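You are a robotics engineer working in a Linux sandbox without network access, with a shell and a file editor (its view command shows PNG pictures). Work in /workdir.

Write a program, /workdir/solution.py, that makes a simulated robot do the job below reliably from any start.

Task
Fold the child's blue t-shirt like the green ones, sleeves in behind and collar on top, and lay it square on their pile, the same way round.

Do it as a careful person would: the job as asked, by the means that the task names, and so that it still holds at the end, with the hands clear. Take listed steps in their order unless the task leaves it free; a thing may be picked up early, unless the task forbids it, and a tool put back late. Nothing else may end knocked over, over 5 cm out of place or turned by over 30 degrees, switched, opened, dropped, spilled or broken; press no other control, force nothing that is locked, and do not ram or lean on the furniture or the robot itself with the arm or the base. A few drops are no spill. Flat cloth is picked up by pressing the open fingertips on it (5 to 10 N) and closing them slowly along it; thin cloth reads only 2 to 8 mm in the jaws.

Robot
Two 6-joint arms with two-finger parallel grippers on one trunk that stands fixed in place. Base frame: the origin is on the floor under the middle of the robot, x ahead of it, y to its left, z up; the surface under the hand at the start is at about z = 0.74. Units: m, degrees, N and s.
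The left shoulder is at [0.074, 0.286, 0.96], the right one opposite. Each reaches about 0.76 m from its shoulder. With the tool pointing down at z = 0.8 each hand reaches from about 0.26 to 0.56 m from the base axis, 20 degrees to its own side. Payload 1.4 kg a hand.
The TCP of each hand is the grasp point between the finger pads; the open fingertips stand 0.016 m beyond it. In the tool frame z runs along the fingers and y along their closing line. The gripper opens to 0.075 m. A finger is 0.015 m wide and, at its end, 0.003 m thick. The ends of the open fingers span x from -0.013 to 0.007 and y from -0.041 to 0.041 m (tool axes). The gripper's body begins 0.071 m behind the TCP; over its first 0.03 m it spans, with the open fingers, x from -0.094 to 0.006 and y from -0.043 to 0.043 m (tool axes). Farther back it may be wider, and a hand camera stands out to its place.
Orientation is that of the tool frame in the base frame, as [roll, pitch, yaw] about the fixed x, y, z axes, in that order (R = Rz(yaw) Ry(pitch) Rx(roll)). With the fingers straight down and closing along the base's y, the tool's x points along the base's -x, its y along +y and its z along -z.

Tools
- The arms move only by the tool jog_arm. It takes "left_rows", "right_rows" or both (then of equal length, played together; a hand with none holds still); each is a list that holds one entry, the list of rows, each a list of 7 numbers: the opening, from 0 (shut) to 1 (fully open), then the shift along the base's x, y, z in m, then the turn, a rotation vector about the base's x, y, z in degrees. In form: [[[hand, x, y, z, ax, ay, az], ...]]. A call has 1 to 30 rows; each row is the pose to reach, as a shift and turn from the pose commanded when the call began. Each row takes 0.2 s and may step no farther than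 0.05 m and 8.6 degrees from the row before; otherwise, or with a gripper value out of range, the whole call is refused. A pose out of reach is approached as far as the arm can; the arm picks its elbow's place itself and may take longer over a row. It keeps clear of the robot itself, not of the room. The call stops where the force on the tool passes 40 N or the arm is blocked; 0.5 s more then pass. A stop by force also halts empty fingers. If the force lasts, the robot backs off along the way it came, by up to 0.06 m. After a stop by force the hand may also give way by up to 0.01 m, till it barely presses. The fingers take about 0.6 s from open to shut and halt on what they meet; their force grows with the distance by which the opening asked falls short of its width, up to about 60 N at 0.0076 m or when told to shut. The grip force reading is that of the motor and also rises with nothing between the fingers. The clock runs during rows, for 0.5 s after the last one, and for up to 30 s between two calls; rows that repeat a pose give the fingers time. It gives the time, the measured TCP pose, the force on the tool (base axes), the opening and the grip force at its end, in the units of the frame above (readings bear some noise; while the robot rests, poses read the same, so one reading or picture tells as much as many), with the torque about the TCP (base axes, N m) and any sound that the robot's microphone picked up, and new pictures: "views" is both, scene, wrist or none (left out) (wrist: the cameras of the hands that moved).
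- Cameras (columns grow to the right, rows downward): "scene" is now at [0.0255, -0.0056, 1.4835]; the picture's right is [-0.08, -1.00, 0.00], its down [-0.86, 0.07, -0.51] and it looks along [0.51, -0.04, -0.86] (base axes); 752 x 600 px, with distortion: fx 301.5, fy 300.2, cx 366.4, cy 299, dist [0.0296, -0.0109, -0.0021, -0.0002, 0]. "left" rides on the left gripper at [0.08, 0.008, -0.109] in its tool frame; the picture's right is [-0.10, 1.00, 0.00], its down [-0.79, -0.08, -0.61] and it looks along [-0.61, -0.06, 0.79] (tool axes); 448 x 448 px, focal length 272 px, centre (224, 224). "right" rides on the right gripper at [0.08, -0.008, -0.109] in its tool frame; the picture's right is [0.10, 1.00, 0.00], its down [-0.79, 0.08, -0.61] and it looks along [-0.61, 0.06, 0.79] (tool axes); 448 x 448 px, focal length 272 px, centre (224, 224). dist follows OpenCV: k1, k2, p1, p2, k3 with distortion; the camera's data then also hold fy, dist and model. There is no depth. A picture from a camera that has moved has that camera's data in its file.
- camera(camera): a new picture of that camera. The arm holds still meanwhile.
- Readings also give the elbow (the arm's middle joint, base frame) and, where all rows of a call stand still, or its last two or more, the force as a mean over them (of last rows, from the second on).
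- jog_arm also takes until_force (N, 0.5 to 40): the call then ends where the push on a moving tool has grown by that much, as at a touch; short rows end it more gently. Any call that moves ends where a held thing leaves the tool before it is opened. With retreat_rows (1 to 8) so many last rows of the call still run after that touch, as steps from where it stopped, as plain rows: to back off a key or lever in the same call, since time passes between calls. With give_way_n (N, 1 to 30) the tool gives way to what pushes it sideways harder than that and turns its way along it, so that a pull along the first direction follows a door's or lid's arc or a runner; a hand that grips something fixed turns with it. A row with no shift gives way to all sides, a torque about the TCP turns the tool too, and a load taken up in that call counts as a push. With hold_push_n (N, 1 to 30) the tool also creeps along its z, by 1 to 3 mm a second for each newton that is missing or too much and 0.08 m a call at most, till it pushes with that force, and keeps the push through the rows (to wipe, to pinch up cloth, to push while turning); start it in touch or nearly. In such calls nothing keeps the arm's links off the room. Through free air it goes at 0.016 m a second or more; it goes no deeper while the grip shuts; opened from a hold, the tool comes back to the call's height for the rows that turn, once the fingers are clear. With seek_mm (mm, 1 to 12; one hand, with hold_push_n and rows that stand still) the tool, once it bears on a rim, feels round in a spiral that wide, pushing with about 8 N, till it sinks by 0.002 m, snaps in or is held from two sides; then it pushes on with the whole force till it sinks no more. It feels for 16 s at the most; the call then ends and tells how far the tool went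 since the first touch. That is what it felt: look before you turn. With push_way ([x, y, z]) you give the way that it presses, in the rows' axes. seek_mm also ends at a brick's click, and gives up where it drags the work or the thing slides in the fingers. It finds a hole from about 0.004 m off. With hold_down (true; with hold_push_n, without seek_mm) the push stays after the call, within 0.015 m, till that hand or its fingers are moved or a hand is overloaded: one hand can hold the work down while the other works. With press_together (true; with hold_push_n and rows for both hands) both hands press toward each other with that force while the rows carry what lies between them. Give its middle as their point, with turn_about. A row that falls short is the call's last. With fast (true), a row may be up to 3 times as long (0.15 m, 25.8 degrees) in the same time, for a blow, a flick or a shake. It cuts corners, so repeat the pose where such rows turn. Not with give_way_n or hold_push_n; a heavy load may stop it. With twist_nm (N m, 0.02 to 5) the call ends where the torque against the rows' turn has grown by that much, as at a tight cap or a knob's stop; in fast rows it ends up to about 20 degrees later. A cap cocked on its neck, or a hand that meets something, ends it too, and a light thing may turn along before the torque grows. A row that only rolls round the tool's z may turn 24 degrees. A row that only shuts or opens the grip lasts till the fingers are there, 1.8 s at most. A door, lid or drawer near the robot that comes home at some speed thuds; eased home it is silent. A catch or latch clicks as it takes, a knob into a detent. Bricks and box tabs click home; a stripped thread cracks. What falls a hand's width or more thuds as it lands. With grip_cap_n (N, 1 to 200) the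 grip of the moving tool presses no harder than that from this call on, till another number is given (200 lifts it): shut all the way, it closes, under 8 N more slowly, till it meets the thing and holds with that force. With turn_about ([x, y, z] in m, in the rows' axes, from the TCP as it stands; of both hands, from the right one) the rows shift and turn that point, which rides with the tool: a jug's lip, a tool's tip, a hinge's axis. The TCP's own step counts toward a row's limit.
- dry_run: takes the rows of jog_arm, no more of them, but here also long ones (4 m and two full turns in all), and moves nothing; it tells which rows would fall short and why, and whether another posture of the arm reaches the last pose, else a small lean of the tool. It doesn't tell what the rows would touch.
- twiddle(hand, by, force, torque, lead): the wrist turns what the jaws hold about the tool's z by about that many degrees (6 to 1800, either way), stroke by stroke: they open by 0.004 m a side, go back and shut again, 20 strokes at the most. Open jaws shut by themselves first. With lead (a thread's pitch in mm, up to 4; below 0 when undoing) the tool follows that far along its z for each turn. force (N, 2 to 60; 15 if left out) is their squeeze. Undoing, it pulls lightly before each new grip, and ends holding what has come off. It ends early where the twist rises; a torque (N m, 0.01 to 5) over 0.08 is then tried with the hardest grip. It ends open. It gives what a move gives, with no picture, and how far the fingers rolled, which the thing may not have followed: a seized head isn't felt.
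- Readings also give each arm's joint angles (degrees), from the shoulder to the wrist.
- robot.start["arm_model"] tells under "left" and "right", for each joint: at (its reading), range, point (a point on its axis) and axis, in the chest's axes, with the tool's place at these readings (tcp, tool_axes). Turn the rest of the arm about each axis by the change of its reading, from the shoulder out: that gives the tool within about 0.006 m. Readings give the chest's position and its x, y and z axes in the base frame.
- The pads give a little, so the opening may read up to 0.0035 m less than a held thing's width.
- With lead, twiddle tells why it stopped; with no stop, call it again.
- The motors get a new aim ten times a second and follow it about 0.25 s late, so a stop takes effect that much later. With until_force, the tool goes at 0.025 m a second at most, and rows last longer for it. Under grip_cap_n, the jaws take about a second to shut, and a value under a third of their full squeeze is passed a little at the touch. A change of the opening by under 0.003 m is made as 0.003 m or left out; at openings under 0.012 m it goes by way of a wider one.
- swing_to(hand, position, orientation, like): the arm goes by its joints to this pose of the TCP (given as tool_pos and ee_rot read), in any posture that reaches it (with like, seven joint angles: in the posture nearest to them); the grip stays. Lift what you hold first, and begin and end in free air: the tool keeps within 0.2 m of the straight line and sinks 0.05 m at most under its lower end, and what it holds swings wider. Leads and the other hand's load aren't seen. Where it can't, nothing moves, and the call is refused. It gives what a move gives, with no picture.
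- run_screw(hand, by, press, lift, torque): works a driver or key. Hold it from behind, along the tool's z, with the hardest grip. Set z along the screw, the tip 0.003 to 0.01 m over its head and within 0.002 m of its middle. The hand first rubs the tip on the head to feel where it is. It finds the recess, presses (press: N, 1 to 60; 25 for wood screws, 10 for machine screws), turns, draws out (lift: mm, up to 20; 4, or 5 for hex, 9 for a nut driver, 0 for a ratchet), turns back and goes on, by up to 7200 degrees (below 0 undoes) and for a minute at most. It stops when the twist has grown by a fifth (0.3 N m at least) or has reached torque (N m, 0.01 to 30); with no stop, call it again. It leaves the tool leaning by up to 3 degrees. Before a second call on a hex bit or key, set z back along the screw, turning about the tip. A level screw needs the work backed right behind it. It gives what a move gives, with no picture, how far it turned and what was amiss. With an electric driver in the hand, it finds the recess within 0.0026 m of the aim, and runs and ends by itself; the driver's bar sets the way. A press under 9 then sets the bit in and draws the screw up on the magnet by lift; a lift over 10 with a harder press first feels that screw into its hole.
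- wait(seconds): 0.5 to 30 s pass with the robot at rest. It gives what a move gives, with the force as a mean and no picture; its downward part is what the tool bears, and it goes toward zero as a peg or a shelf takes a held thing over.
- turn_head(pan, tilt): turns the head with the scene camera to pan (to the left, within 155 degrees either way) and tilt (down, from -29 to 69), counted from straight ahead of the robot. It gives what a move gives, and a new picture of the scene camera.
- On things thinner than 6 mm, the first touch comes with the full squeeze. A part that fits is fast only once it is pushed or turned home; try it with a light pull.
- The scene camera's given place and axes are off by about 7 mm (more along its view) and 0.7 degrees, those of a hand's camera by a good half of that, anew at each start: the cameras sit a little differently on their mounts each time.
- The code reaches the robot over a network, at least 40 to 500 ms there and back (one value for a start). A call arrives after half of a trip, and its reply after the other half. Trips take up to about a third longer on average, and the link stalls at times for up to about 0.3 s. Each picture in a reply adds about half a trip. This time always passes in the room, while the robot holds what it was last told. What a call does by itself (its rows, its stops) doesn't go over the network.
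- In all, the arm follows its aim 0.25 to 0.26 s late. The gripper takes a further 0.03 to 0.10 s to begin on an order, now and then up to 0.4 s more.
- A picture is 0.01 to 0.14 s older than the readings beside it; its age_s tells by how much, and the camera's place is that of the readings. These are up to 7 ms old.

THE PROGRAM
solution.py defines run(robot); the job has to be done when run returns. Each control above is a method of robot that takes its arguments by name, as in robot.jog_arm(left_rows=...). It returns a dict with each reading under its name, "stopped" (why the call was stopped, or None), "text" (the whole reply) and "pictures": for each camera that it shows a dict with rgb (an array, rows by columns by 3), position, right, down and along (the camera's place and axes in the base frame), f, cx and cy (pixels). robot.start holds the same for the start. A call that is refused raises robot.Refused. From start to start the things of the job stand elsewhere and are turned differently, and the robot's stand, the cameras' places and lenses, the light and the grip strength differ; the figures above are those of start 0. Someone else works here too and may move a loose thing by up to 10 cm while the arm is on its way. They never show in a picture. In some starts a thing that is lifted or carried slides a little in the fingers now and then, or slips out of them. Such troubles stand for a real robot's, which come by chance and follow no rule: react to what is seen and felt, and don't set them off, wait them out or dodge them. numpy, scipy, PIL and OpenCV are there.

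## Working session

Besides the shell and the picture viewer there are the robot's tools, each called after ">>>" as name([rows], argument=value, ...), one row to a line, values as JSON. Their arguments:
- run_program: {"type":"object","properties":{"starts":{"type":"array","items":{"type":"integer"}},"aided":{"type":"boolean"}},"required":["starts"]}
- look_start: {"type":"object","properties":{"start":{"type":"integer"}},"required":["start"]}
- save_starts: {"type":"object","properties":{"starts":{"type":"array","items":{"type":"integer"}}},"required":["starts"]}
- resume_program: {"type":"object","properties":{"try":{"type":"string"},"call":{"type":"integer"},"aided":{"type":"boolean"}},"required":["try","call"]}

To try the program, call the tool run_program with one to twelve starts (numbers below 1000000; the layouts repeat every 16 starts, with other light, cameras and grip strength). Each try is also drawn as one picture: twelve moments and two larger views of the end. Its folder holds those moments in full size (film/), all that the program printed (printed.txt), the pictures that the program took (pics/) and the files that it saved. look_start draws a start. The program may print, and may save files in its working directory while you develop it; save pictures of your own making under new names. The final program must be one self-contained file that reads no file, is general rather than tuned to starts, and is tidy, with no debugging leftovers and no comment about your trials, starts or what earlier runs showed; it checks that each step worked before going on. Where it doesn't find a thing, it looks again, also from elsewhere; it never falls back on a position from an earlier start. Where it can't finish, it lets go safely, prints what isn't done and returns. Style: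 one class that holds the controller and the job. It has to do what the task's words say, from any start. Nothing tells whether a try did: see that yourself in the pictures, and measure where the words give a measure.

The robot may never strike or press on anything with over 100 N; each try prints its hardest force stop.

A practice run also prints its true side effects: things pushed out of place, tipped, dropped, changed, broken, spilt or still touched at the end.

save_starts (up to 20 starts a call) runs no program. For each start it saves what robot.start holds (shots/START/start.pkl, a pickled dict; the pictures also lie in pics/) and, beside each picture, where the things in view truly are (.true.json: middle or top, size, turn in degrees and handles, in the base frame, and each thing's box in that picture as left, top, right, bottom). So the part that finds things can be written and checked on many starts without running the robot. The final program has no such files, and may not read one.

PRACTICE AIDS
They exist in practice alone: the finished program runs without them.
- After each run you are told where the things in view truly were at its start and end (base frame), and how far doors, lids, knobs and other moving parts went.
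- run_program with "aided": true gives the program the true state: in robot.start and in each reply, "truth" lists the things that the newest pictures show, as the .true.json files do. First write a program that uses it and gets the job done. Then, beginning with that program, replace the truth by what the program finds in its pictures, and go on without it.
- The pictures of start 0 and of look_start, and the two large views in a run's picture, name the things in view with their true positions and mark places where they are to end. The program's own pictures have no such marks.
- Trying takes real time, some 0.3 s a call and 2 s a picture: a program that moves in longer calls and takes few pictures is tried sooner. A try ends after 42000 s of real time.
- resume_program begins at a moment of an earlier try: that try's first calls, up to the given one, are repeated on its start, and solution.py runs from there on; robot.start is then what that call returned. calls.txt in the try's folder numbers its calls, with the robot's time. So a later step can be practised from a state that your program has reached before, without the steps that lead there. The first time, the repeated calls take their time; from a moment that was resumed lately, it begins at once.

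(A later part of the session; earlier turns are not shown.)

```bash
cd /workdir; cat src/e_spread.py src/f_fold.py
```

```text
    # ---------------------------------------------------------------- spreading the shirt out

    def choose_workplace(self):
        """Where the flat shirt's collar belongs: as near the middle as the table allows, its hem toward both hands."""
        for aside in np.copysign(np.arange(0, 0.37, 0.01), self.table[0]):
            self.origin, self.heading = np.array([0.29 + 0.09 * abs(aside), aside]), -78 * aside
            self.origin[0] += max(0.02 - self.room(self.origin), 0)
            if all(self.room(self.spot(*p)) > -0.012 for p in PATTERN - [PATTERN[0, 0], 0]):
                break
        self.front = np.clip(self.origin, [0, -0.15], [1, 0.15])

    def spot(self, along, across=0.0):
        """A place on the table, counted from where the collar of the flat shirt belongs."""
        return self.origin + along * unit(self.heading) + across * unit(self.heading + 90)

    def room(self, p):
        """How far a place lies inside the table's near edge."""
        return p @ unit(self.table[0]) - self.table[1]

    def both(self, stages, splay=45, lean=0):
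        """Ways for two hands from (middle, height, bearing from right to left, gap) for each stage.

        With no splay the hands head toward each other; it turns them away from the robot.
        """
        ways = {hand: [] for hand in HANDS}
        for (middle, z, line, gap), hand in itertools.product(stages, HANDS):
            tip = at(middle + SIDE[hand] * gap / 2 * unit(line), z)
            own = self.azimuth(hand, tip)
            heading = own + np.clip(wrap(line - 90 - SIDE[hand] * (90 - splay) - own), -105, 105)
            ways[hand].append((tip, self.leant(hand, tip, tool(heading, lean))))
        return ways

    def misses_at(self, p):
        """How often a pinch near that place has missed since the shirt last hung."""
        return sum(norm(p[:2] - q) < 0.05 for q in self.missed)

    def pinching_place(self, hand, outline, corner, window=0.08):
        """A place just inside the corner, deeper after a miss, or as near to it as hand and table reach; or None."""
        misses = self.misses_at(corner[0])
        wanted = corner[0] - (0.011 + 0.012 * misses) * unit(corner[1])
        places = self.grid(wanted, 0, (window, window), 0.002).reshape(-1, 2)
        inset = -self.distance_field(outline, 0.002)(places @ [1, 1j])
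        fit = ((inset > 0.003 + 0.008 * misses) & (norm(places - ARM_BASE[hand]) < REACH) & (self.room(places) > 0.012)
               & ~self.covers_pile(places, 0.03))
        return places[fit][np.argmin((norm(places - wanted) + 0.5 * inset)[fit])] if fit.any() and misses < 3 else None

    def plan_hold(self, outline, left, right):
        """Pinching poses at two corners, the way from there up to the hang, and its gap; or None."""
        places = {hand: self.pinching_place(hand, outline, corner) for hand, corner in zip(HANDS, (left, right))}
        if any(p is None for p in places.values()):
            return None
        line = 90 + wrap(bearing(places["left"] - places["right"]) - 90)
        if abs(line - 90 + self.heading) > 115:
            return None
        # A hand that heads away from the other one would twist its corner on the way up.
        options = [self.grips(hand, places[hand], inward + wrap(outward + 90 - inward, 180), 1.1)
                   for hand, (_, outward), inward in zip(HANDS, (left, right), (line - 170, line - 10))]
        start, gap = (places["left"] + places["right"]) / 2, max(norm(places["left"] - places["right"]), 0.16)
        lift = self.both([(start + (self.front + [0.08, 0] - start) * share, z, line + (90 - line) * share, gap)
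                          for share, z in ((0.4, 0.92), (0.8, 1.05), (1, HANG))])
        tries = 0
        for pair in sorted(itertools.product(*options), key=lambda pair: pair[0][0] + pair[1][0]):
            poses = {hand: pose for hand, (_, pose) in zip(HANDS, pair)}
            if self.clearance(poses) < 0.006 + 0.004 * tries:
                continue
            up = {hand: [(tip + 0.06 * UP, frame)] + lift[hand] for hand, (tip, frame) in poses.items()}
            if self.can_pinch(poses, up):
                return poses, up, gap
            tries += 1
            if tries == 8:
                break
        return None

    def tighten(self, stage, gap):
        """Moves the hands apart till the cloth holds them back; gives the gap at which it is just taut."""
        while gap < 0.54:
            gap += 0.035
            if not self.carry(self.both([(*stage, gap)])):
                return None
            measured = norm(self.tip("left")[:2] - self.tip("right")[:2])
            if gap - measured > 0.006:
                return measured - 0.35 * (gap - measured) - 0.006
        return gap

    def put_down(self):
        """Lays whatever the hands still hold on the middle of the table and lets go."""
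        idle = [hand for hand in HANDS if not self.holds(hand)]
        busy = [hand for hand in HANDS if hand not in idle]
        if idle:
            self.move({hand: [(self.aim[hand][0] + 0.01 * UP, self.aim[hand][1], 0.5, 3)] for hand in idle})
            self.rest(*idle)
        if len(busy) == 2:
            gap = max(0.16, norm(self.tip("left") - self.tip("right")) - 0.03)
            if min(self.tip(hand)[2] for hand in HANDS) > 0.85:
                self.move(self.both([(self.front + [0.3, 0], TABLE + 0.03, 90, gap)]))
        elif busy and self.tip(busy[0])[2] > 0.85:
            hand = busy[0]
            stages = [at(self.front + [0.12, -0.1 * SIDE[hand]], 1.1),
                      at(self.front + [0.22, 0.18 * SIDE[hand]], TABLE + 0.03)]
            self.move({hand: [(tip, tool(self.azimuth(hand, tip))) for tip in stages]})
        if busy:
            self.let_go({hand: np.zeros(2) for hand in busy}, 0.5)

    def hang(self, poses, up, gap):
        """Hangs the shirt taut between the hands; gives their gap, or None with the hands empty."""
        misses = max(self.misses_at(tip) for tip, _ in poses.values())
        if (self.pinch(poses, min(0.5 + 0.15 * misses, 0.8), min(5 + misses, 7)) and self.carry(up)
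                and (gap := self.tighten((self.front + [0.08, 0], HANG, 90), gap - 0.01))):
            self.missed = []
            return gap
        self.missed += [poses[hand][0][:2] for hand in HANDS if not self.holds(hand)]
        return self.put_down()

    def lay_away(self, gap):
        """Lowers the hanging shirt near the table's edge and draws it out, so that its near side ends on top."""
        near = max(-0.08, 0.19 - min(self.spot(0, side * gap / 2)[0] for side in (1, -1)))
        stages = [(near, HANG), (near, 1.13), (0.12 + 0.4 * near, 0.99), (0.26, 0.855), (0.365, 0.78), (0.4, TABLE + 0.018)]
        if not self.carry(self.both([(self.spot(along), z, self.heading + 90, gap) for along, z in stages]), 0.04):
            return self.put_down()
        self.let_go({hand: 0.028 * unit(self.heading + 50 * SIDE[hand]) for hand in HANDS})
        return True

    def lay_turned(self, gap):
        """Lays the shirt down a quarter turn round, so that the hands can change over."""
        side = -1 if self.front[1] < -0.05 else 1
        (near, far), base = HANDS[::side], np.array([0.29, self.front[1]])
        stages = [(0.13, 0.08, 1.14, 35), (0.16, 0.19, 1.04, 58), (0.175, 0.11, 0.88, 68), (0.18, 0.02, TABLE + 0.022, 75)]
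        if not self.carry(self.both([(base + [x, side * y], z, 90 + side * twist, gap)
                                     for x, y, z, twist in stages], 70), 0.04):
            return self.put_down()
        self.let_go({far: 0.025 * unit(-45 * side)})
        tip, frame = self.aim[near]
        end = tip[:2] + 0.12 * unit(-87 * side)
        self.move({near: [(at(end + [1.4 * max(0.035 - self.room(end), 0), 0], tip[2]), frame)]}, 0.04)
        self.let_go({near: 0.025 * unit(-115 * side)})
        return True

    def drag_in(self, outline):
        """Draws the shirt by one hand off the pile, or to where both can reach it."""
        places = [(p - 0.03 * unit(outward), PILE_TOP, outward)
                  for p, outward in self.corners(self.outline(self.cam, PILE_TOP + 0.012)) if self.covers_pile(p, 0.01)]
        places += [(p - 0.02 * unit(outward), TABLE, outward)
                   for p, outward in self.corners(outline) if not self.covers_pile(p, 0.06)]
        for k, hand in itertools.product(self.random.permutation(len(places)), self.random.permutation(HANDS)):
            p, z, outward = places[k]
            for _, (_, frame) in self.grips(hand, p, outward + 90, 0)[:1]:
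                pose = {hand: (at(p, z), frame)}
                up = {hand: [(at(p, z + 0.1), frame), (at(self.front + [0.12, 0], 1.1), tool(-40 * SIDE[hand]))]}
                if self.room(p) > 0.012 and self.can_pinch(pose, up):
                    if self.pinch(pose, 0.6) and self.move(up):
                        self.missed = []
                    return self.put_down()
        return None

    def turn_over(self, outline, state, whim):
        """Hangs the shirt from its best two corners and lays it down again; gives the new state.

        That is "laid" when it was laid from its hem with the back up, and "turned" when the hands have to change over.
        """
        self.cargo = None
        if self.covers_pile(outline, -0.02).any():
            return self.drag_in(outline)

        def holds():
            if state == "turned" and (corners := self.corners(outline)):
                places = [self.released[OTHER[hand]] for hand in HANDS]
                pair = [min(corners, key=lambda corner: norm(corner[0] - p)) for p in places]
                if all(norm(corner[0] - p) < 0.07 for corner, p in zip(pair, places)):
                    yield 1.0, pair
            for (hem, pair), way in itertools.product(self.holds_to_try(outline, state == "laid", whim)[:8], (1, -1)):
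                yield hem, sorted(pair, key=lambda corner: -way * corner[0][1])

        for hem, pair in holds():
            if plan := self.plan_hold(outline, *pair):
                break
        else:
            return self.drag_in(outline)
        if not (gap := self.hang(*plan)):
            return None
        if hem < 0.3 or not 0.2 < gap < 0.33:
            self.lay_away(gap)
        elif self.shows_print(self.look()):
            return "turned" if self.lay_turned(gap) else None
        elif self.lay_away(gap):
            return "laid"
        return None

    # ---------------------------------------------------------------- folding

    def farthest(self, outline, neck, heading, way, reach):
        """The outline's point on the table that lies farthest that way; all as (along, across) from the neck."""
        local = (outline - neck) @ axes(heading)
        local = local[(self.room(outline) > 0.015) & (local[:, 0] > reach[0]) & (local[:, 0] < reach[1])]
        return local[np.argmax(local @ way)] if len(local) else np.zeros(2)

    def fold_over(self, p, q, heading, ease):
        """Pinches the cloth's edge at p, or as near as can be reached, and turns it over to q.

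        At the top of its arc the hand gives the cloth so much ease toward the collar.
        """
        hands = sorted(HANDS, key=lambda hand: max(norm(p - ARM_BASE[hand]), norm(q - ARM_BASE[hand])))
        rise = 0.055 + 0.15 * norm(q - p)
        for back, hand in itertools.product(np.arange(0, 0.07, 0.005), hands):
            start = p - back * unit(heading)
            for cost, (tip, frame) in self.grips(hand, start, heading, 0.3)[:1]:
                arc = [at(start + (q - p) * share - ease * height * unit(heading), TABLE + 0.014 + rise * height)
                       for share, height in ((0.05, 0.2), (0.3, 0.65), (0.6, 1), (0.85, 0.7), (1, 0.35), (1, 0))]
                level = tool(bearing(frame[:2, 1]) - 90)
                way = {hand: [(point, self.leant(hand, point, level)) for point in arc]}
                if cost < 60 and self.can_pinch({hand: (tip, frame)}, way):
                    if self.pinch({hand: (tip, frame)}) and self.carry(way, 0.035):
                        self.let_go({hand: 0.032 * (q - p) / norm(q - p)})
                        return True
                    return self.put_down()
        return None

    def flap(self, outline, neck, heading, side, sleeve):
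        """Where to pinch a sleeve or a hem corner, and where to lay it, as (along, across) from the neck."""
        if sleeve:
            p = self.farthest(outline, neck, heading, [-0.35, side], (0.03, 0.2)) + [0.005, -0.008 * side]
            line = SLEEVE_FOLD + 0.12 * max(0.222 - side * p[1], 0)
            return p, np.array([p[0] - SLEEVE_UP, 2 * line * side - p[1]])
        p = self.farthest(outline, neck, heading, [0.6, side], (0.33, 0.5)) - [0.014, 0.005 * side]
        return p, np.array([p[0], (2 * HEM_FOLD - 0.143) * side])

    def fold_sides(self, outline, neck, heading):
        """Folds each hem corner and sleeve over the back; gives the outline of the strip, or None."""
        for side, sleeve in itertools.product((1, -1), (False, True)):
            for miss in range(3):
                p, q = self.flap(outline, neck, heading, side, sleeve)
                if side * p[1] < 0.105:
                    break
                p = p - [0, 0.006 * miss * side]
                done = self.fold_over(neck + axes(heading) @ p, neck + axes(heading) @ q, heading, 0 if sleeve else 0.015)
                before, outline = outline, self.survey()
                if outline is None or not done and norm(outline.mean(axis=0) - before.mean(axis=0)) > 0.025:
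                    return None
                if done and side * self.flap(outline, neck, heading, side, sleeve)[0][1] < side * p[1] - 0.015:
                    break
            else:
                return None
        _, length, width = self.extent(outline, self.rectangle(outline)[1])
        return outline if length > 0.38 and width < FOLDED[1] + 0.04 else None

    def turned_in(self, hand, heading, inward, lean):
        """Heading and lean of a hand turned inward by that angle; it goes back first where its wrist can't turn so far."""
        way = heading - inward * SIDE[hand]
        return (way + 180, -lean / 2) if SIDE[hand] * self.heading < -10 else (way, lean)

    def facing(self, middle, z, heading, gap, inward, lean=28):
        """Poses of two hands that hold the ends of an edge."""
        poses = {}
        for hand in HANDS:
            tip = at(middle + SIDE[hand] * gap / 2 * unit(heading + 90), z)
            poses[hand] = (tip, self.leant(hand, tip, tool(*self.turned_in(hand, heading, inward, lean))))
        return poses

    @staticmethod
    def chain(stages):
        return {hand: [stage[hand] for stage in stages] for hand in HANDS}

    def corner_poses(self, middle, heading, gap, inward):
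        """Pinching poses of two hands that face each other, leant till there is room between them."""
        return max((self.facing(middle, TABLE, heading, gap, inward, lean) for lean in range(28, 43, 2)),
                   key=lambda poses: min(self.clearance(poses), 0.014))

    def near_edge(self, outline, heading, slope, inset):
        """The middle and width of the outline a little way in from its two near corners."""
        local = self.resample(outline, 600) @ axes(heading)
        along = np.mean([local[np.argmax(local @ [-slope, side]), 0] for side in (1, -1)]) + inset
        across = local[np.abs(local[:, 0] - along) < 0.003, 1]
        return axes(heading) @ [along, (across.min() + across.max()) / 2], np.ptp(across)

    def fold_collar(self, outline, miss):
        """Turns the collar half of the strip over onto the hem half; gives its heading, or None."""
        middle, heading, _, _ = self.rectangle(outline)
        heading = self.heading + wrap(heading - self.heading, 180)
        along, across = axes(heading).T
        neck = middle + along * ((outline - middle) @ along).min()
        reach = (outline - neck) @ along
        hem = self.extent(outline[reach > reach.max() - 0.08], heading)[0] + 0.04 * along
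        start, width = self.near_edge(outline, heading, 0.7, 0.007 + 0.005 * miss)
        gap = width - 0.026 - 0.006 * miss
        end = hem + (OVERLAP - (start - neck) @ along) * along
        back = np.clip(max(norm(end + SIDE[hand] * gap / 2 * across - ARM_BASE[hand]) for hand in HANDS) - 0.7, 0, 0.06)
        poses, gap = self.corner_poses(start, heading, gap, 115), gap + 0.012
        rise = [(start + (ahead - back) * along, z, inward, 32)
                for ahead, z, inward in ((0, 0.02, 115), (0.015, 0.04, 105), (0.05, 0.1, 95), (0.11, 0.15, 90))]
        fall = [(end - (short + back) * along, z, inward, 28)
                for short, z, inward in ((0.185, 0.16, 90), (0.082, 0.125, 85), (0.02, 0.075, 80), (0, 0.035, 80))]
        way = self.chain([self.facing(middle, TABLE + z, heading, gap, *posture) for middle, z, *posture in rise + fall])
        if not (self.pinch(poses, 0.55 + 0.08 * miss, 4 + miss) and self.carry(way, 0.036)):
            return self.put_down()
        self.let_go({hand: 0.022 * along + 0.008 * SIDE[hand] * across for hand in HANDS}, 0.3)
        return heading

    def measure(self, outline, heading):
        """The folded shirt's place near that heading, with its length and width."""
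        heading += wrap(self.rectangle(outline)[1] - heading, 90)
        centre, *size = self.extent(outline, heading)
        return Place(centre, heading), np.array(size)

    @staticmethod
    def collar_offset(local):
        """Where across a packet's outline the collar lies, to judge by its two points that stand out."""
        def front(across):
            return local[np.abs(local[:, 1] - across) < 0.005, 0].max(initial=0)

        def standing_out(middle, side):
            inner, point, outer = (front(middle + side * across) for across in (0.03, 0.046, 0.062))
            return np.clip(point - outer, -0.01, 0.015) + min(point - inner, 0.01)

        middles = np.arange(-0.04, 0.041, 0.002)
        scores = np.array([min(standing_out(middle, 1), standing_out(middle, -1)) for middle in middles])
        return middles[scores > scores.max() - 0.002].mean()

    def flaw(self, outline, heading, z):
        """Under 1 if the shirt is a smooth, square packet of the green ones' size with collar and print in the middle on top."""
        centre, found, *size = self.rectangle(outline)
        bulk = np.array(size if abs(wrap(found - heading, 180)) < 45 else size[::-1])
        if bulk.min() < 0.12:
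            return np.inf
        (_, heading), size = self.measure(outline, heading)
        local = (self.resample(outline, 600) - centre) @ axes(heading)
        sticking_out = max(-local[:, 0].min() - bulk[0] / 2, np.abs(local[:, 1]).max() - bulk[1] / 2)
        empty = 1 - cv2.contourArea(outline.astype(np.float32)) / np.ptp(local, axis=0).prod()
        view = self.top_view(self.cam, centre, heading, bulk - 0.03, z + 0.025)
        blue, cells = self.blue({"rgb": view}), self.grid(0, 0, bulk - 0.03, 0.002)
        plain = cv2.erode(np.float32(blue), np.ones((9, 9))) * (np.abs(cells[..., 0] + 0.005) < bulk[0] / 2 - 0.055)
        if np.count_nonzero(~blue) < 300 or not plain.any():
            return np.inf
        fine, coarse = (cv2.GaussianBlur(np.log(view.sum(axis=2) + 1) * plain, (0, 0), sigma)[plain > 0]
                        / cv2.GaussianBlur(plain, (0, 0), sigma)[plain > 0] for sigma in (1.5, 6))
        flank = 0.015 * abs(centre @ unit(heading + 90))
        return max(np.abs((bulk + size) / 2 + [0.003, 0.005 - flank] - FOLDED).max() / 0.02, sticking_out / 0.014,
                   empty / 0.2, abs(self.collar_offset(local)) / 0.023, abs(cells[~blue][:, 1].mean() - 0.005) / 0.02,
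                   np.abs(fine - coarse).mean() / 0.032)

    def fold(self, outline, neck, heading):
        """Folds the flat shirt; gives the packet's heading, or None."""
        outline = self.fold_sides(outline, neck, heading)
        for miss in range(4):
            if outline is None or self.rectangle(outline)[2] < 0.38:
                break
            if (heading := self.fold_collar(outline, miss)) is not None:
                return heading
            outline = self.survey()
        return None
```

```bash
cd /workdir; cat src/g_pile.py src/h_job.py src/z_run.py; cat dev/hdr.py dev/y1.py dev/mk2.py; cat dev/brief.sh
```

```text
    # ---------------------------------------------------------------- the pile

    def sight_pile(self, expected):
        """Looks for the pile. An arm that hides a part of it is swung away for a second picture, which fills the gap."""
        self.survey()
        place = expected or self.find_pile(self.cam)
        for hand in HANDS:
            if place and place.centre[0] < 0.32 and SIDE[hand] * place.centre[1] > 0.42:
                tip = at(ARM_BASE[hand] + 0.62 * unit(-35 * SIDE[hand]), 0.98)
                self.move({hand: [(tip, tool(-35 * SIDE[hand], 50))]})
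                cloth = (self.green(self.cam) | self.blue(self.cam))[..., None]
                self.cam = dict(self.cam, rgb=np.where(cloth, self.cam["rgb"], self.look()["rgb"]))
                self.rest(hand)
        return self.follow_cargo(expected) or self.find_pile(self.cam, expected) or expected

    def blue_over(self, place):
        """The blue that shows on and around a pile at that place."""
        return self.blue({"rgb": self.top_view(self.cam, *place, FOLDED + 0.06, PILE_TOP + 0.018, 0.004)})

    def follow_cargo(self, expected):
        """Where the pile has gone, to judge by the shirt that was laid on it; None if that doesn't ride on it."""
        def mismatch(place):
            return np.mean(self.blue_over(place) ^ self.cargo) + abs(place.heading - expected.heading) / 3000

        if self.cargo is None or (outline := self.outline(self.cam, PILE_TOP + 0.018)) is None:
            return None
        best = Place(self.resample(outline, 100).mean(axis=0), expected.heading)
        for shift, twists in ((0.015, range(-90, 91, 10)), (0.008, (-5, 0, 5)), (0.004, (-3, 0, 3)), (0.002, (-1, 0, 1))):
            best = min((Place(best.centre + [x, y], best.heading + twist)
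                        for x, y in itertools.product((-shift, 0, shift), repeat=2) for twist in twists), key=mismatch)
        return best if mismatch(best) < 0.2 else None

    def watch_pile(self):
        """Finds the pile. Where someone else has moved it, its home moves along."""
        found = self.sight_pile(self.pile)
        shift, twist = found.centre - self.pile.centre, wrap(found.heading - self.pile.heading)
        if norm(shift) > 0.03:
            self.home = Place(self.home.centre + shift, self.home.heading + twist)
        self.pile = found

    def covers_pile(self, points, margin=0.0):
        """Which points lie over the pile."""
        return (np.abs((points - self.pile.centre) @ axes(self.pile.heading)) < FOLDED / 2 + margin).all(axis=-1)

    def route(self, goal, outline):
        """Places, a short step apart, that take the pile to the goal: on the table, in reach and clear of the outline.

        The pile turns only while it slides, so a turn on the spot becomes a small detour.
        """
        start = np.r_[self.pile.centre, self.pile.heading]
        end = np.r_[goal.centre, start[2] + wrap(goal.heading - start[2])]
        least = min(0.006 * abs(end[2] - start[2]), 0.2)
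        span = max(norm(end[:2] - start[:2]), least, 0.01)
        bends = (start + end) / 2 + self.random.uniform(-1, 1, (1500, 1, 3)) * [0.5, 0.5, 80] * span
        bends[0] = (start + end) / 2
        share = np.linspace(0, 1, math.ceil(span / 0.08) + 1)[1:, None]
        paths = np.concatenate([start + (bends - start) * share, bends + (end - bends) * share], axis=1)
        centres = paths[..., :2]
        reach = np.minimum(*(norm(centres - ARM_BASE[hand]) for hand in HANDS))
        trouble = np.maximum.reduce([min(0.1, self.room(goal.centre)) - self.room(centres), reach - 0.63, 0.24 - reach])
        if outline is not None:
            local = (self.resample(outline, 60) - centres[:, :, None]) @ [1, 1j] * np.exp(-1j * np.radians(paths[..., 2:]))
            gaps = np.maximum(np.abs(local.real) - FOLDED[0] / 2, np.abs(local.imag) - FOLDED[1] / 2)
            trouble = np.maximum(trouble, 0.3 * (0.04 - gaps.min(axis=2)))
        legs = np.array([bends[:, 0] - start, end - bends[:, 0]])
        length = norm(legs * [1, 1, 0.002]).sum(axis=0) + 2 * np.maximum(least - norm(legs[..., :2]).sum(axis=0), 0)
        return [Place(p[:2], p[2]) for p in paths[np.argmin(length + 30 * np.maximum(trouble, 0).sum(axis=1))]]

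    def sliding_way(self, hand, stages, spot, twist):
        """Poses of a hand that presses on a spot of the pile and leads it through the stages, as far as it can."""
        way, spot = [], (spot - self.pile.centre) @ axes(self.pile.heading)
        for before, (centre, heading) in zip(stages[:1] + stages, stages):
            lead = 0.02 * (centre - before.centre) / max(norm(centre - before.centre), 0.01)
            place = at(centre + axes(heading) @ spot + lead, PILE_TOP)
            heading += twist + np.clip(heading - stages[0].heading, -7, 7)
            frame = self.leant(hand, place, tool(heading), 4, heading)
            hand_low = (HAND_BALLS[2:, :3] - FINGERTIP) @ frame[2] - HAND_BALLS[2:, 3]
            if self.slack(hand, place, frame) < 1 or hand_low.min() < 0 or self.clearance({hand: (place, frame)}) < 0:
                break
            way.append((self.pressed(hand, place, 10), frame))
        return way

    def slide_pile(self, goal):
        """Slides the bare pile under the open fingertips as far as one hand can; gives where it should be.

        A firm press near its middle, one finger behind the other, keeps the shirts from shifting on each other.
        """
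        stages, options = [self.pile] + self.route(goal, self.outline(self.cam)), []
        for hand, twist, nearer in itertools.product(HANDS, range(-180, 180, 15), (0, 0.02, 0.04)):
            spot = self.pile.centre - nearer * unit(self.azimuth(hand, self.pile.centre))
            if len(way := self.sliding_way(hand, stages, spot, twist)) > 1:
                awkward = np.mean([abs(wrap(bearing(b[1][:, 1]) - bearing(b[0] - a[0]), 180))
                                   + 0.5 * abs(self.joints(hand, *b)[0][5]) for a, b in zip(way, way[1:])])
                options.append((awkward / 200 + 20 * nearer - 2 * len(way) / len(stages), hand, spot, way))
        if not options:
            return None
        _, hand, spot, way = min(options, key=lambda option: option[0])
        top, frame, (end, last) = at(spot, PILE_TOP), way[0][1], way[-1]
        if not self.move({hand: self.way_to(hand, top, frame, 1.0)}) or self.has_moved(self.green):
            return None
        self.move({hand: [(self.pressed(hand, top, 0), frame, None, 2), (*way[0], None, 4)] + way[1:]
                   + [(end, last, None, 2), (at(end, top[2] + 0.04), last)]}, 0.018)
        return stages[len(way) - 1]

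    @staticmethod
    def plan_push(start, goal, style):
        """The push in that style which takes the pile nearest to the goal."""
        shift, wanted = goal.centre - start.centre, wrap(goal.heading - start.heading)
        face = round(wrap(bearing(shift) - start.heading - wanted / 2) / 90)
        slant, length = wrap(bearing(shift) - start.heading - 90 * face), max(norm(shift), 0.001)
        twist = np.clip(np.clip(0.8 * wanted, 2 * (slant - SLANT), 2 * (slant + SLANT)), wanted - 14, wanted + 14)
        twist = np.clip(twist, -230 * length, 230 * length)
        depth, span, lever = FOLDED[face % 2] / 2, FOLDED[1 - face % 2] / 2 - 0.05, 0.012 * math.radians(twist) / length
        aside = np.clip(-depth * math.tan(math.radians(np.clip(slant - twist / 2, -SLANT, SLANT))) - lever, -span, span)
        way = start.heading + 90 * face - math.degrees(math.atan((aside + lever) / depth))
        arc = shift @ unit(way + twist / 2) / np.sinc(twist / 360)
        return Push([Place(start.centre + arc * share * np.sinc(twist * share / 360) * unit(way + twist * share / 2),
                           start.heading + twist * share) for share in np.linspace(0, 1, 7)], face % 4, aside, style)

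    def pushing_way(self, places, face, aside, style):
        """A hand, its way there and its poses with the open fingertips at the lowest shirt's edge; or None."""
        z = TABLE + 0.012 + 0.002 * min(len(self.jammed), 3)
        for hand in HANDS:
            poses = []
            for (centre, heading), back in zip(places[:1] + places + places[-1:], [0.035] + [0] * len(places) + [0.03]):
                inward = heading + 90 * face
                tip = at(centre + axes(inward) @ [-FOLDED[face % 2] / 2 - 0.005 - back, aside], z)
                frame = self.leant(hand, tip, tool(inward + style.facing, style.lean), 2, inward + style.facing)
                if self.slack(hand, tip, frame) < 0 or frame[:2, 2] @ unit(inward) < (-0.3 if style.facing else 0.5):
                    break
                poses.append((tip, frame))
            else:
                over = self.way_to(hand, poses[0][0] + 0.05 * UP, poses[0][1], 1.0)
                if self.fits(self.rows({hand: over + poses})):
                    return hand, over, poses
        return None

    def choose_push(self, goal):
        """The first of one or two pushes that take the loaded pile to the goal, or None."""
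        def cost(pushes):
            end = pushes[-1].places[-1]
            rooms = [self.room(place.centre) for push in pushes for place in push.places]
            return (max(norm(end.centre - goal.centre) / 0.015, abs(wrap(end.heading - goal.heading)) / 15, 1)
                    + 50 * max(min(rooms[0], 0.13) - min(rooms), 0)
                    + sum(push.style.cost + self.jammed.count(push.face)
                          + 2 * norm(push.places[-1].centre - push.places[0].centre) for push in pushes))

        plans = [[self.plan_push(self.pile, goal, style)] for style in PUSH_STYLES]
        for first, second in list(itertools.product(PUSH_STYLES, repeat=2)) * 1000:
            x, y, twist = self.random.uniform(-1, 1, 3) * [0.25, 0.25, 70]
            push = self.plan_push(self.pile, Place((self.pile.centre + goal.centre) / 2 + [x, y], self.pile.heading + twist), first)
            if norm(push.places[-1].centre - self.pile.centre) > 0.025:
                plans.append([push, self.plan_push(push.places[-1], goal, second)])
        refused = []
        for push, *later in sorted(plans, key=cost)[:800]:
            if refused.count((push.face, push.style)) > 8 or not all(self.pushing_way(*p) for p in [push] + later):
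                continue
            hand, over, poses = self.pushing_way(*push)
            if self.is_free({hand: over + poses}):
                return push
            refused.append((push.face, push.style))
        return None

    def push_pile(self, goal):
        """Pushes the loaded pile toward the goal; gives where it should be.

        A long curve ends half way, for a look. Friction holds the hand up while the arm reaches out, so its height
        is set right after each stretch.
        """
        if not (push := self.choose_push(goal)):
            return None
        if abs(push.places[-1].heading - self.pile.heading) > 45:
            push = push._replace(places=push.places[:4])
        hand, over, (*poses, (end, _)) = self.pushing_way(*push)
        if not self.move({hand: over}) or self.has_moved(self.blue):
            return None
        lift, reached = 0.002, self.pile
        for place, a, b in zip(push.places, poses, poses[1:]):
            outward = self.joints(hand, *b)[0][1] > self.joints(hand, *a)[0][1]
            lift = np.clip(lift, -0.01 if outward else 0, 0.004)
            if not self.move({hand: [(tip + lift * UP, frame) for tip, frame in (a, b)]}, until_force=30):
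                self.jammed.append(push.face)
                break
            lift, reached = lift + end[2] - self.tip(hand)[2], place
        end, frame = self.aim[hand][0] + end - poses[-1][0], self.aim[hand][1]
        self.move({hand: [(end + 0.02 * UP, frame), (end + 0.1 * UP, frame)]}, 0.025)
        return reached

    def bring_pile(self, goal, miss):
        """Moves the pile toward goal() till miss() is under 1, looking after each move; tells whether it came near."""
        self.watch_pile()
        for moves in range(8):
            if miss() < 1 + 0.1 * max(moves - 2, 0):
                break
            if expected := (self.push_pile if self.is_loaded(self.cam, self.pile) else self.slide_pile)(goal()):
                self.pile = self.sight_pile(expected)
            else:
                self.watch_pile()
        return miss() < 1.6

    def park_pile(self):
        """Takes the pile out of the room that the shirt needs."""
        side = np.sign(self.origin[1] if abs(self.origin[1]) > 0.05 else self.pile.centre[1])

        def miss():
            along, across = (self.pile.centre - self.origin) @ axes(self.heading)
            half = np.abs(axes(self.pile.heading - self.heading)) @ FOLDED / 2
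            return min(0.28 + half[1] - side * across, 0.13 + along + half[0]) / 0.02

        def goal():
            centre = self.spot((self.pile.centre - self.origin) @ unit(self.heading), 0.39 * side)
            room = self.room(centre)
            return Place(centre + unit(self.heading) * np.clip(2 * (np.clip(room, 0.13, 0.55) - room), -0.4, 0.15),
                         self.heading)

        return self.bring_pile(goal, miss)

    def fetch_pile(self, packet, length):
        """Slides the pile to just in front of the folded shirt, the same way round."""
        goal = Place(packet.centre - unit(packet.heading) * (length / 2 + FOLDED[0] / 2 + 0.04), packet.heading)

        def miss():
            ahead, aside = (self.pile.centre - goal.centre) @ axes(goal.heading)
            return max(ahead / 0.012, -ahead / 0.025, abs(aside) / 0.03, abs(wrap(self.pile.heading - goal.heading)) / 10)

        return self.room(goal.centre) > 0.03 and self.bring_pile(lambda: goal, miss)

    def return_pile(self):
        """Brings the pile back to where it lay at first."""
        return self.bring_pile(lambda: self.home, lambda: max(norm(self.pile.centre - self.home.centre) / 0.025,
                                                              abs(wrap(self.pile.heading - self.home.heading)) / 19))

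    def draw_on(self, outline, packet, miss):
        """Takes the folded shirt by the corners of its fold and draws it over the pile; tells whether it held."""
        along, across = axes(packet.heading).T
        start, width = self.near_edge(outline, packet.heading, 1, 0.008 + 0.005 * miss)
        poses, gap = self.corner_poses(start, packet.heading, width - 0.04, 90), width - 0.036
        ahead, heading = unit(self.pile.heading), self.pile.heading
        end = self.pile.centre + axes(heading) @ ((start - packet.centre) @ axes(packet.heading) + [0.01, 0])
        way = self.chain([self.facing(middle, z, heading, gap, 90) for middle, z, heading in (
            (start, TABLE + 0.03, packet.heading), (start - 0.04 * along, PILE_TOP + 0.075, packet.heading),
            (end + 0.17 * ahead, PILE_TOP + 0.135, heading), (end + 0.11 * ahead, PILE_TOP + 0.13, heading),
            (end + 0.05 * ahead, PILE_TOP + 0.09, heading), (end + 0.003 * ahead, PILE_TOP + 0.035, heading),
            (end, PILE_TOP + 0.012, heading))])
        if not (self.pinch(poses, 0.7, 4) and self.carry(way, 0.027)):
            return self.put_down()
        self.let_go({hand: 0.02 * SIDE[hand] * across - 0.005 * ahead for hand in HANDS}, 0.45)
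        return True

    def stack(self, heading):
        """Gets the folded shirt onto the pile; tells whether it was drawn on."""
        for miss in range(3):
            if (outline := self.survey(TABLE + 0.012)) is None or self.covers_pile(outline, -0.02).any():
                return False
            packet, size = self.measure(outline, heading)
            if size.max() > 0.28 or abs(packet.heading - self.heading) > 22 or not self.fetch_pile(packet, size[0]):
                return False
            if (outline := self.survey(TABLE + 0.012)) is None:
                return False
            seen = self.measure(outline, heading)[0]
            if norm(seen.centre - packet.centre) < 0.015 and self.draw_on(outline, seen, miss):
                moved = self.has_moved(self.green)
                self.survey()
                if moved:
                    self.pile = self.find_pile(self.cam, self.pile) or self.pile
                self.cargo = self.blue_over(self.pile)
                return True
        return False

    def misplacement(self):
        """Under 1 if the shirt lies square on the pile, edge over edge."""
        outlines = [self.outline(self.cam, PILE_TOP + z) for z in (0.005, 0.018)]
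        if outlines[0] is None:
            return np.inf
        local = (np.array(outlines) - self.pile.centre) @ axes(self.pile.heading)
        edges = np.c_[local.max(axis=1), -local.min(axis=1)].min(axis=0) - np.tile(FOLDED / 2, 2)
        askew = abs(self.measure(outlines[0], self.pile.heading)[0].heading - self.pile.heading)
        return max(edges.max() / 0.017, -edges.min() / 0.027, askew / 8)

    # ---------------------------------------------------------------- the job

    def look_around(self):
        """Turns the head till the shirt and the pile are well in view; tells whether they are."""
        self.rest(*HANDS)
        for pan, tilt in VIEWS:
            self.reading = self.robot.turn_head(pan=pan, tilt=tilt)
            if self.survey() is not None and (pile := self.home or self.find_pile(self.cam)):
                aside = bearing(pile.centre)
                if abs(aside - pan) > 55:
                    self.reading = self.robot.turn_head(pan=aside - math.copysign(55, aside - pan), tilt=tilt)
                    self.survey()
                return True
        return False

    def prepare(self):
        """Finds the shirt, the pile and the table; tells whether all are there."""
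        if not self.look_around():
            return False
        self.calibrate()
        self.home = self.pile = self.sight_pile(None)
        if (outline := self.survey()) is None or not self.pile:
            return False
        self.table = self.find_table(self.cam, outline.mean(axis=0))
        self.choose_workplace()
        return True

    def spread(self):
        """Hangs and lays the shirt till it lies flat, back up and collar near; gives outline, neck and heading.

        After the hands have changed over, a sleeve that doesn't show in full lies under the shirt and would stick out.
        The longer the hem isn't caught, the more the choice of corners is left to chance.
        """
        before, state, refused, fruitless = None, None, 0, 0
        for turns_left in range(TURNS, -1, -1):
            self.park_pile()
            if (outline := self.survey()) is None:
                break
            if state == "laid" and not self.shows_print(self.cam):
                neck, heading, flaw = self.fit_flat(outline, before == "turned")
                if flaw < 1 + 0.1 * refused:
                    return outline, neck, heading
                refused += 1
            if turns_left:
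                before, state = state, self.turn_over(outline, state, 0.01 + 0.05 * max(fruitless - 4, 0))
                fruitless = 0 if state else fruitless + 1
        return None

    def attempt(self, allowed):
        """Spreads, folds and stacks the shirt, as long as its flaw is allowed; gives that flaw, or None if it broke off."""
        if not (flat := self.spread()) or (heading := self.fold(*flat)) is None:
            return None
        outline = self.survey(TABLE + 0.018)
        if outline is None or self.flaw(outline, heading, TABLE) > 1.25 * allowed or not self.stack(heading):
            return None
        if (outline := self.outline(self.cam, PILE_TOP + 0.012)) is None:
            return None
        flaw = max(self.misplacement(), self.flaw(outline, self.pile.heading, PILE_TOP))
        if flaw > allowed:
            return None
        self.return_pile()
        return flaw if self.follow_cargo(self.pile) else None

    def work(self):
        """Does the job; gives what is left undone."""
        if not self.prepare():
            return ["the blue shirt, the green pile or their table was not found"]
        undone = ["the shirt does not lie folded on the pile"]
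        for allowed in ALLOWED_FLAWS:
            last = self.reading["t"] > PATIENCE
            if (flaw := self.attempt(np.inf if last else allowed)) is not None:
                undone = [] if flaw <= 1 else ["the shirt does not lie neat and square on the pile"]
            if flaw is not None or last or not self.look_around():
                break
        return undone + ([] if self.return_pile() else ["the pile is not back in its place"])

    def run(self):
        """Does the job, ends with the hands empty and clear, and prints what isn't done."""
        try:
            undone = self.work()
        except self.robot.Refused as refusal:
            undone = [f"the job was broken off, as the robot refused a call: {refusal}"]
            self.aim = {hand: self.pose(hand) for hand in HANDS}
            self.put_down()
        self.rest(*HANDS)
        for line in undone:
            print("Not done:", line)


def run(robot):
    ShirtFolder(robot).run()
import traceback
class J(ShirtFolder):
    def plan_hold(j,O,a,b):
        r=super().plan_hold(O,a,b); K=getattr(j.robot,'K',np.zeros((5,3))); print('   plan',a[0],b[0],bool(r),[int(np.argmin(norm(K[:,:2]-c[0]))) for c in (a,b)],[round(float(norm(K[:,:2]-c[0]).min()),3) for c in (a,b)]); return r
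    def calibrate(j):
        super().calibrate(); print('CAL',j.camera_error*1000,j.joint_error)
    def show_hand(j,h):
        r=super().show_hand(h); j.__dict__.setdefault('background',{})[h]=r; return r
    def choose_workplace(j):
        super().choose_workplace(); print('TABLE',j.table,j.origin,j.heading)
        for h,r in j.background.items(): print('RES',h,np.array([norm(project(j.cam,t+f@pt)-px) for po,pt,px in r for t,f in[j.converted(h,po,1)]]).round(1))
def logged(name,args=False):
    f=getattr(ShirtFolder,name)
    def g(j,*a):
        r=f(j,*a); print(name.upper(),[x for x in a if not callable(x) and (not isinstance(x,np.ndarray) or x.size<4)] if args else '',r if not isinstance(r,np.ndarray) else r.shape); return r
    setattr(J,name,g)
for n in('turn_over','fit_flat','fold_sides','fold_collar','flaw','misplacement','attempt','stack','draw_on','fetch_pile','return_pile','sight_pile','drag_in'): logged(n)
for n in('fold_over','push_pile','slide_pile'): logged(n,True)
class Late(Exception): pass
_park=J.park_pile
def park(j):
    if j.reading['t']>1000: raise Late()
    return _park(j)
J.park_pile=park
def run(robot):
    j=begin(robot,J)
    try: j.run(); print('END',j.pile,j.home); j.misplacement(); snap(j,'end')
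    except Late: print('LATE')
    except Exception: print(traceback.format_exc())
"""mk2.py EXPERIMENT [TRY CALL]: builds solution.py from src + devtools + experiment"""
import sys,glob,pickle,os,numpy as np
src=''.join(open(f).read() for f in sorted(glob.glob('/workdir/src/[a-y]_*.py'))); head=''
if len(sys.argv)>2:
    tr,call=sys.argv[2:4]; D=f'/workdir/runs/{tr}/'
    t=[float(l.split()[1]) for l in open(D+'calls.txt') if l.split()[0]==call][0]
    if os.path.exists(D+'state.pkl'):
        S=[]; f=open(D+'state.pkl','rb')
        while f.peek(1): S.append(pickle.load(f))
        ts=max(s[0] for s in S if s[0]<=t+0.06); d=[s for s in S if s[0]==ts][-1][1]
    else:
        st=min((eval(l) for l in open(D+'state.txt')),key=lambda s:abs(s['t']-t)); ts=st['t']
        d=dict(aim={h:tuple(map(np.array,v)) for h,v in st['cmd'].items()},opening=st['open'],camera_error=np.array(st['fix']),tip_offset={h:np.array(v) for h,v in st['off'].items()})
    print('resume',t,ts); head=f'STATE={pickle.dumps(d).hex()!r}\n'
open('/workdir/solution.py','w').write(head+src+open('/workdir/dev/devtools.py').read()+open('/workdir/dev/'+sys.argv[1]).read())
for d in /workdir/runs/$1_*; do echo == ${d##*/}; grep -E '^(VARIANT|TURN_OVER|FIT_FLAT|FOLD_SIDES|FOLD_COLLAR|FLAW|MISPL|ATTEMPT|STACK|FETCH|RETURN|DRAW|DRAG|LATE|END|Trace|Not done|.*Error)' $d/log.txt | sed -E 's/np.float(64|32)//g; s/array//g; s/([0-9]\.[0-9]{2})[0-9]+/\1/g; s/TURN_OVER +None/./; s/TURN_OVER +//; s/FIT_FLAT.*, \(?([0-9.]+)\)?\)/[\1]/; s/MISPLACEMENT/MIS/; s/  +/ /g' | tr '\n' ' ' | cut -c1-1500; echo; done
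```

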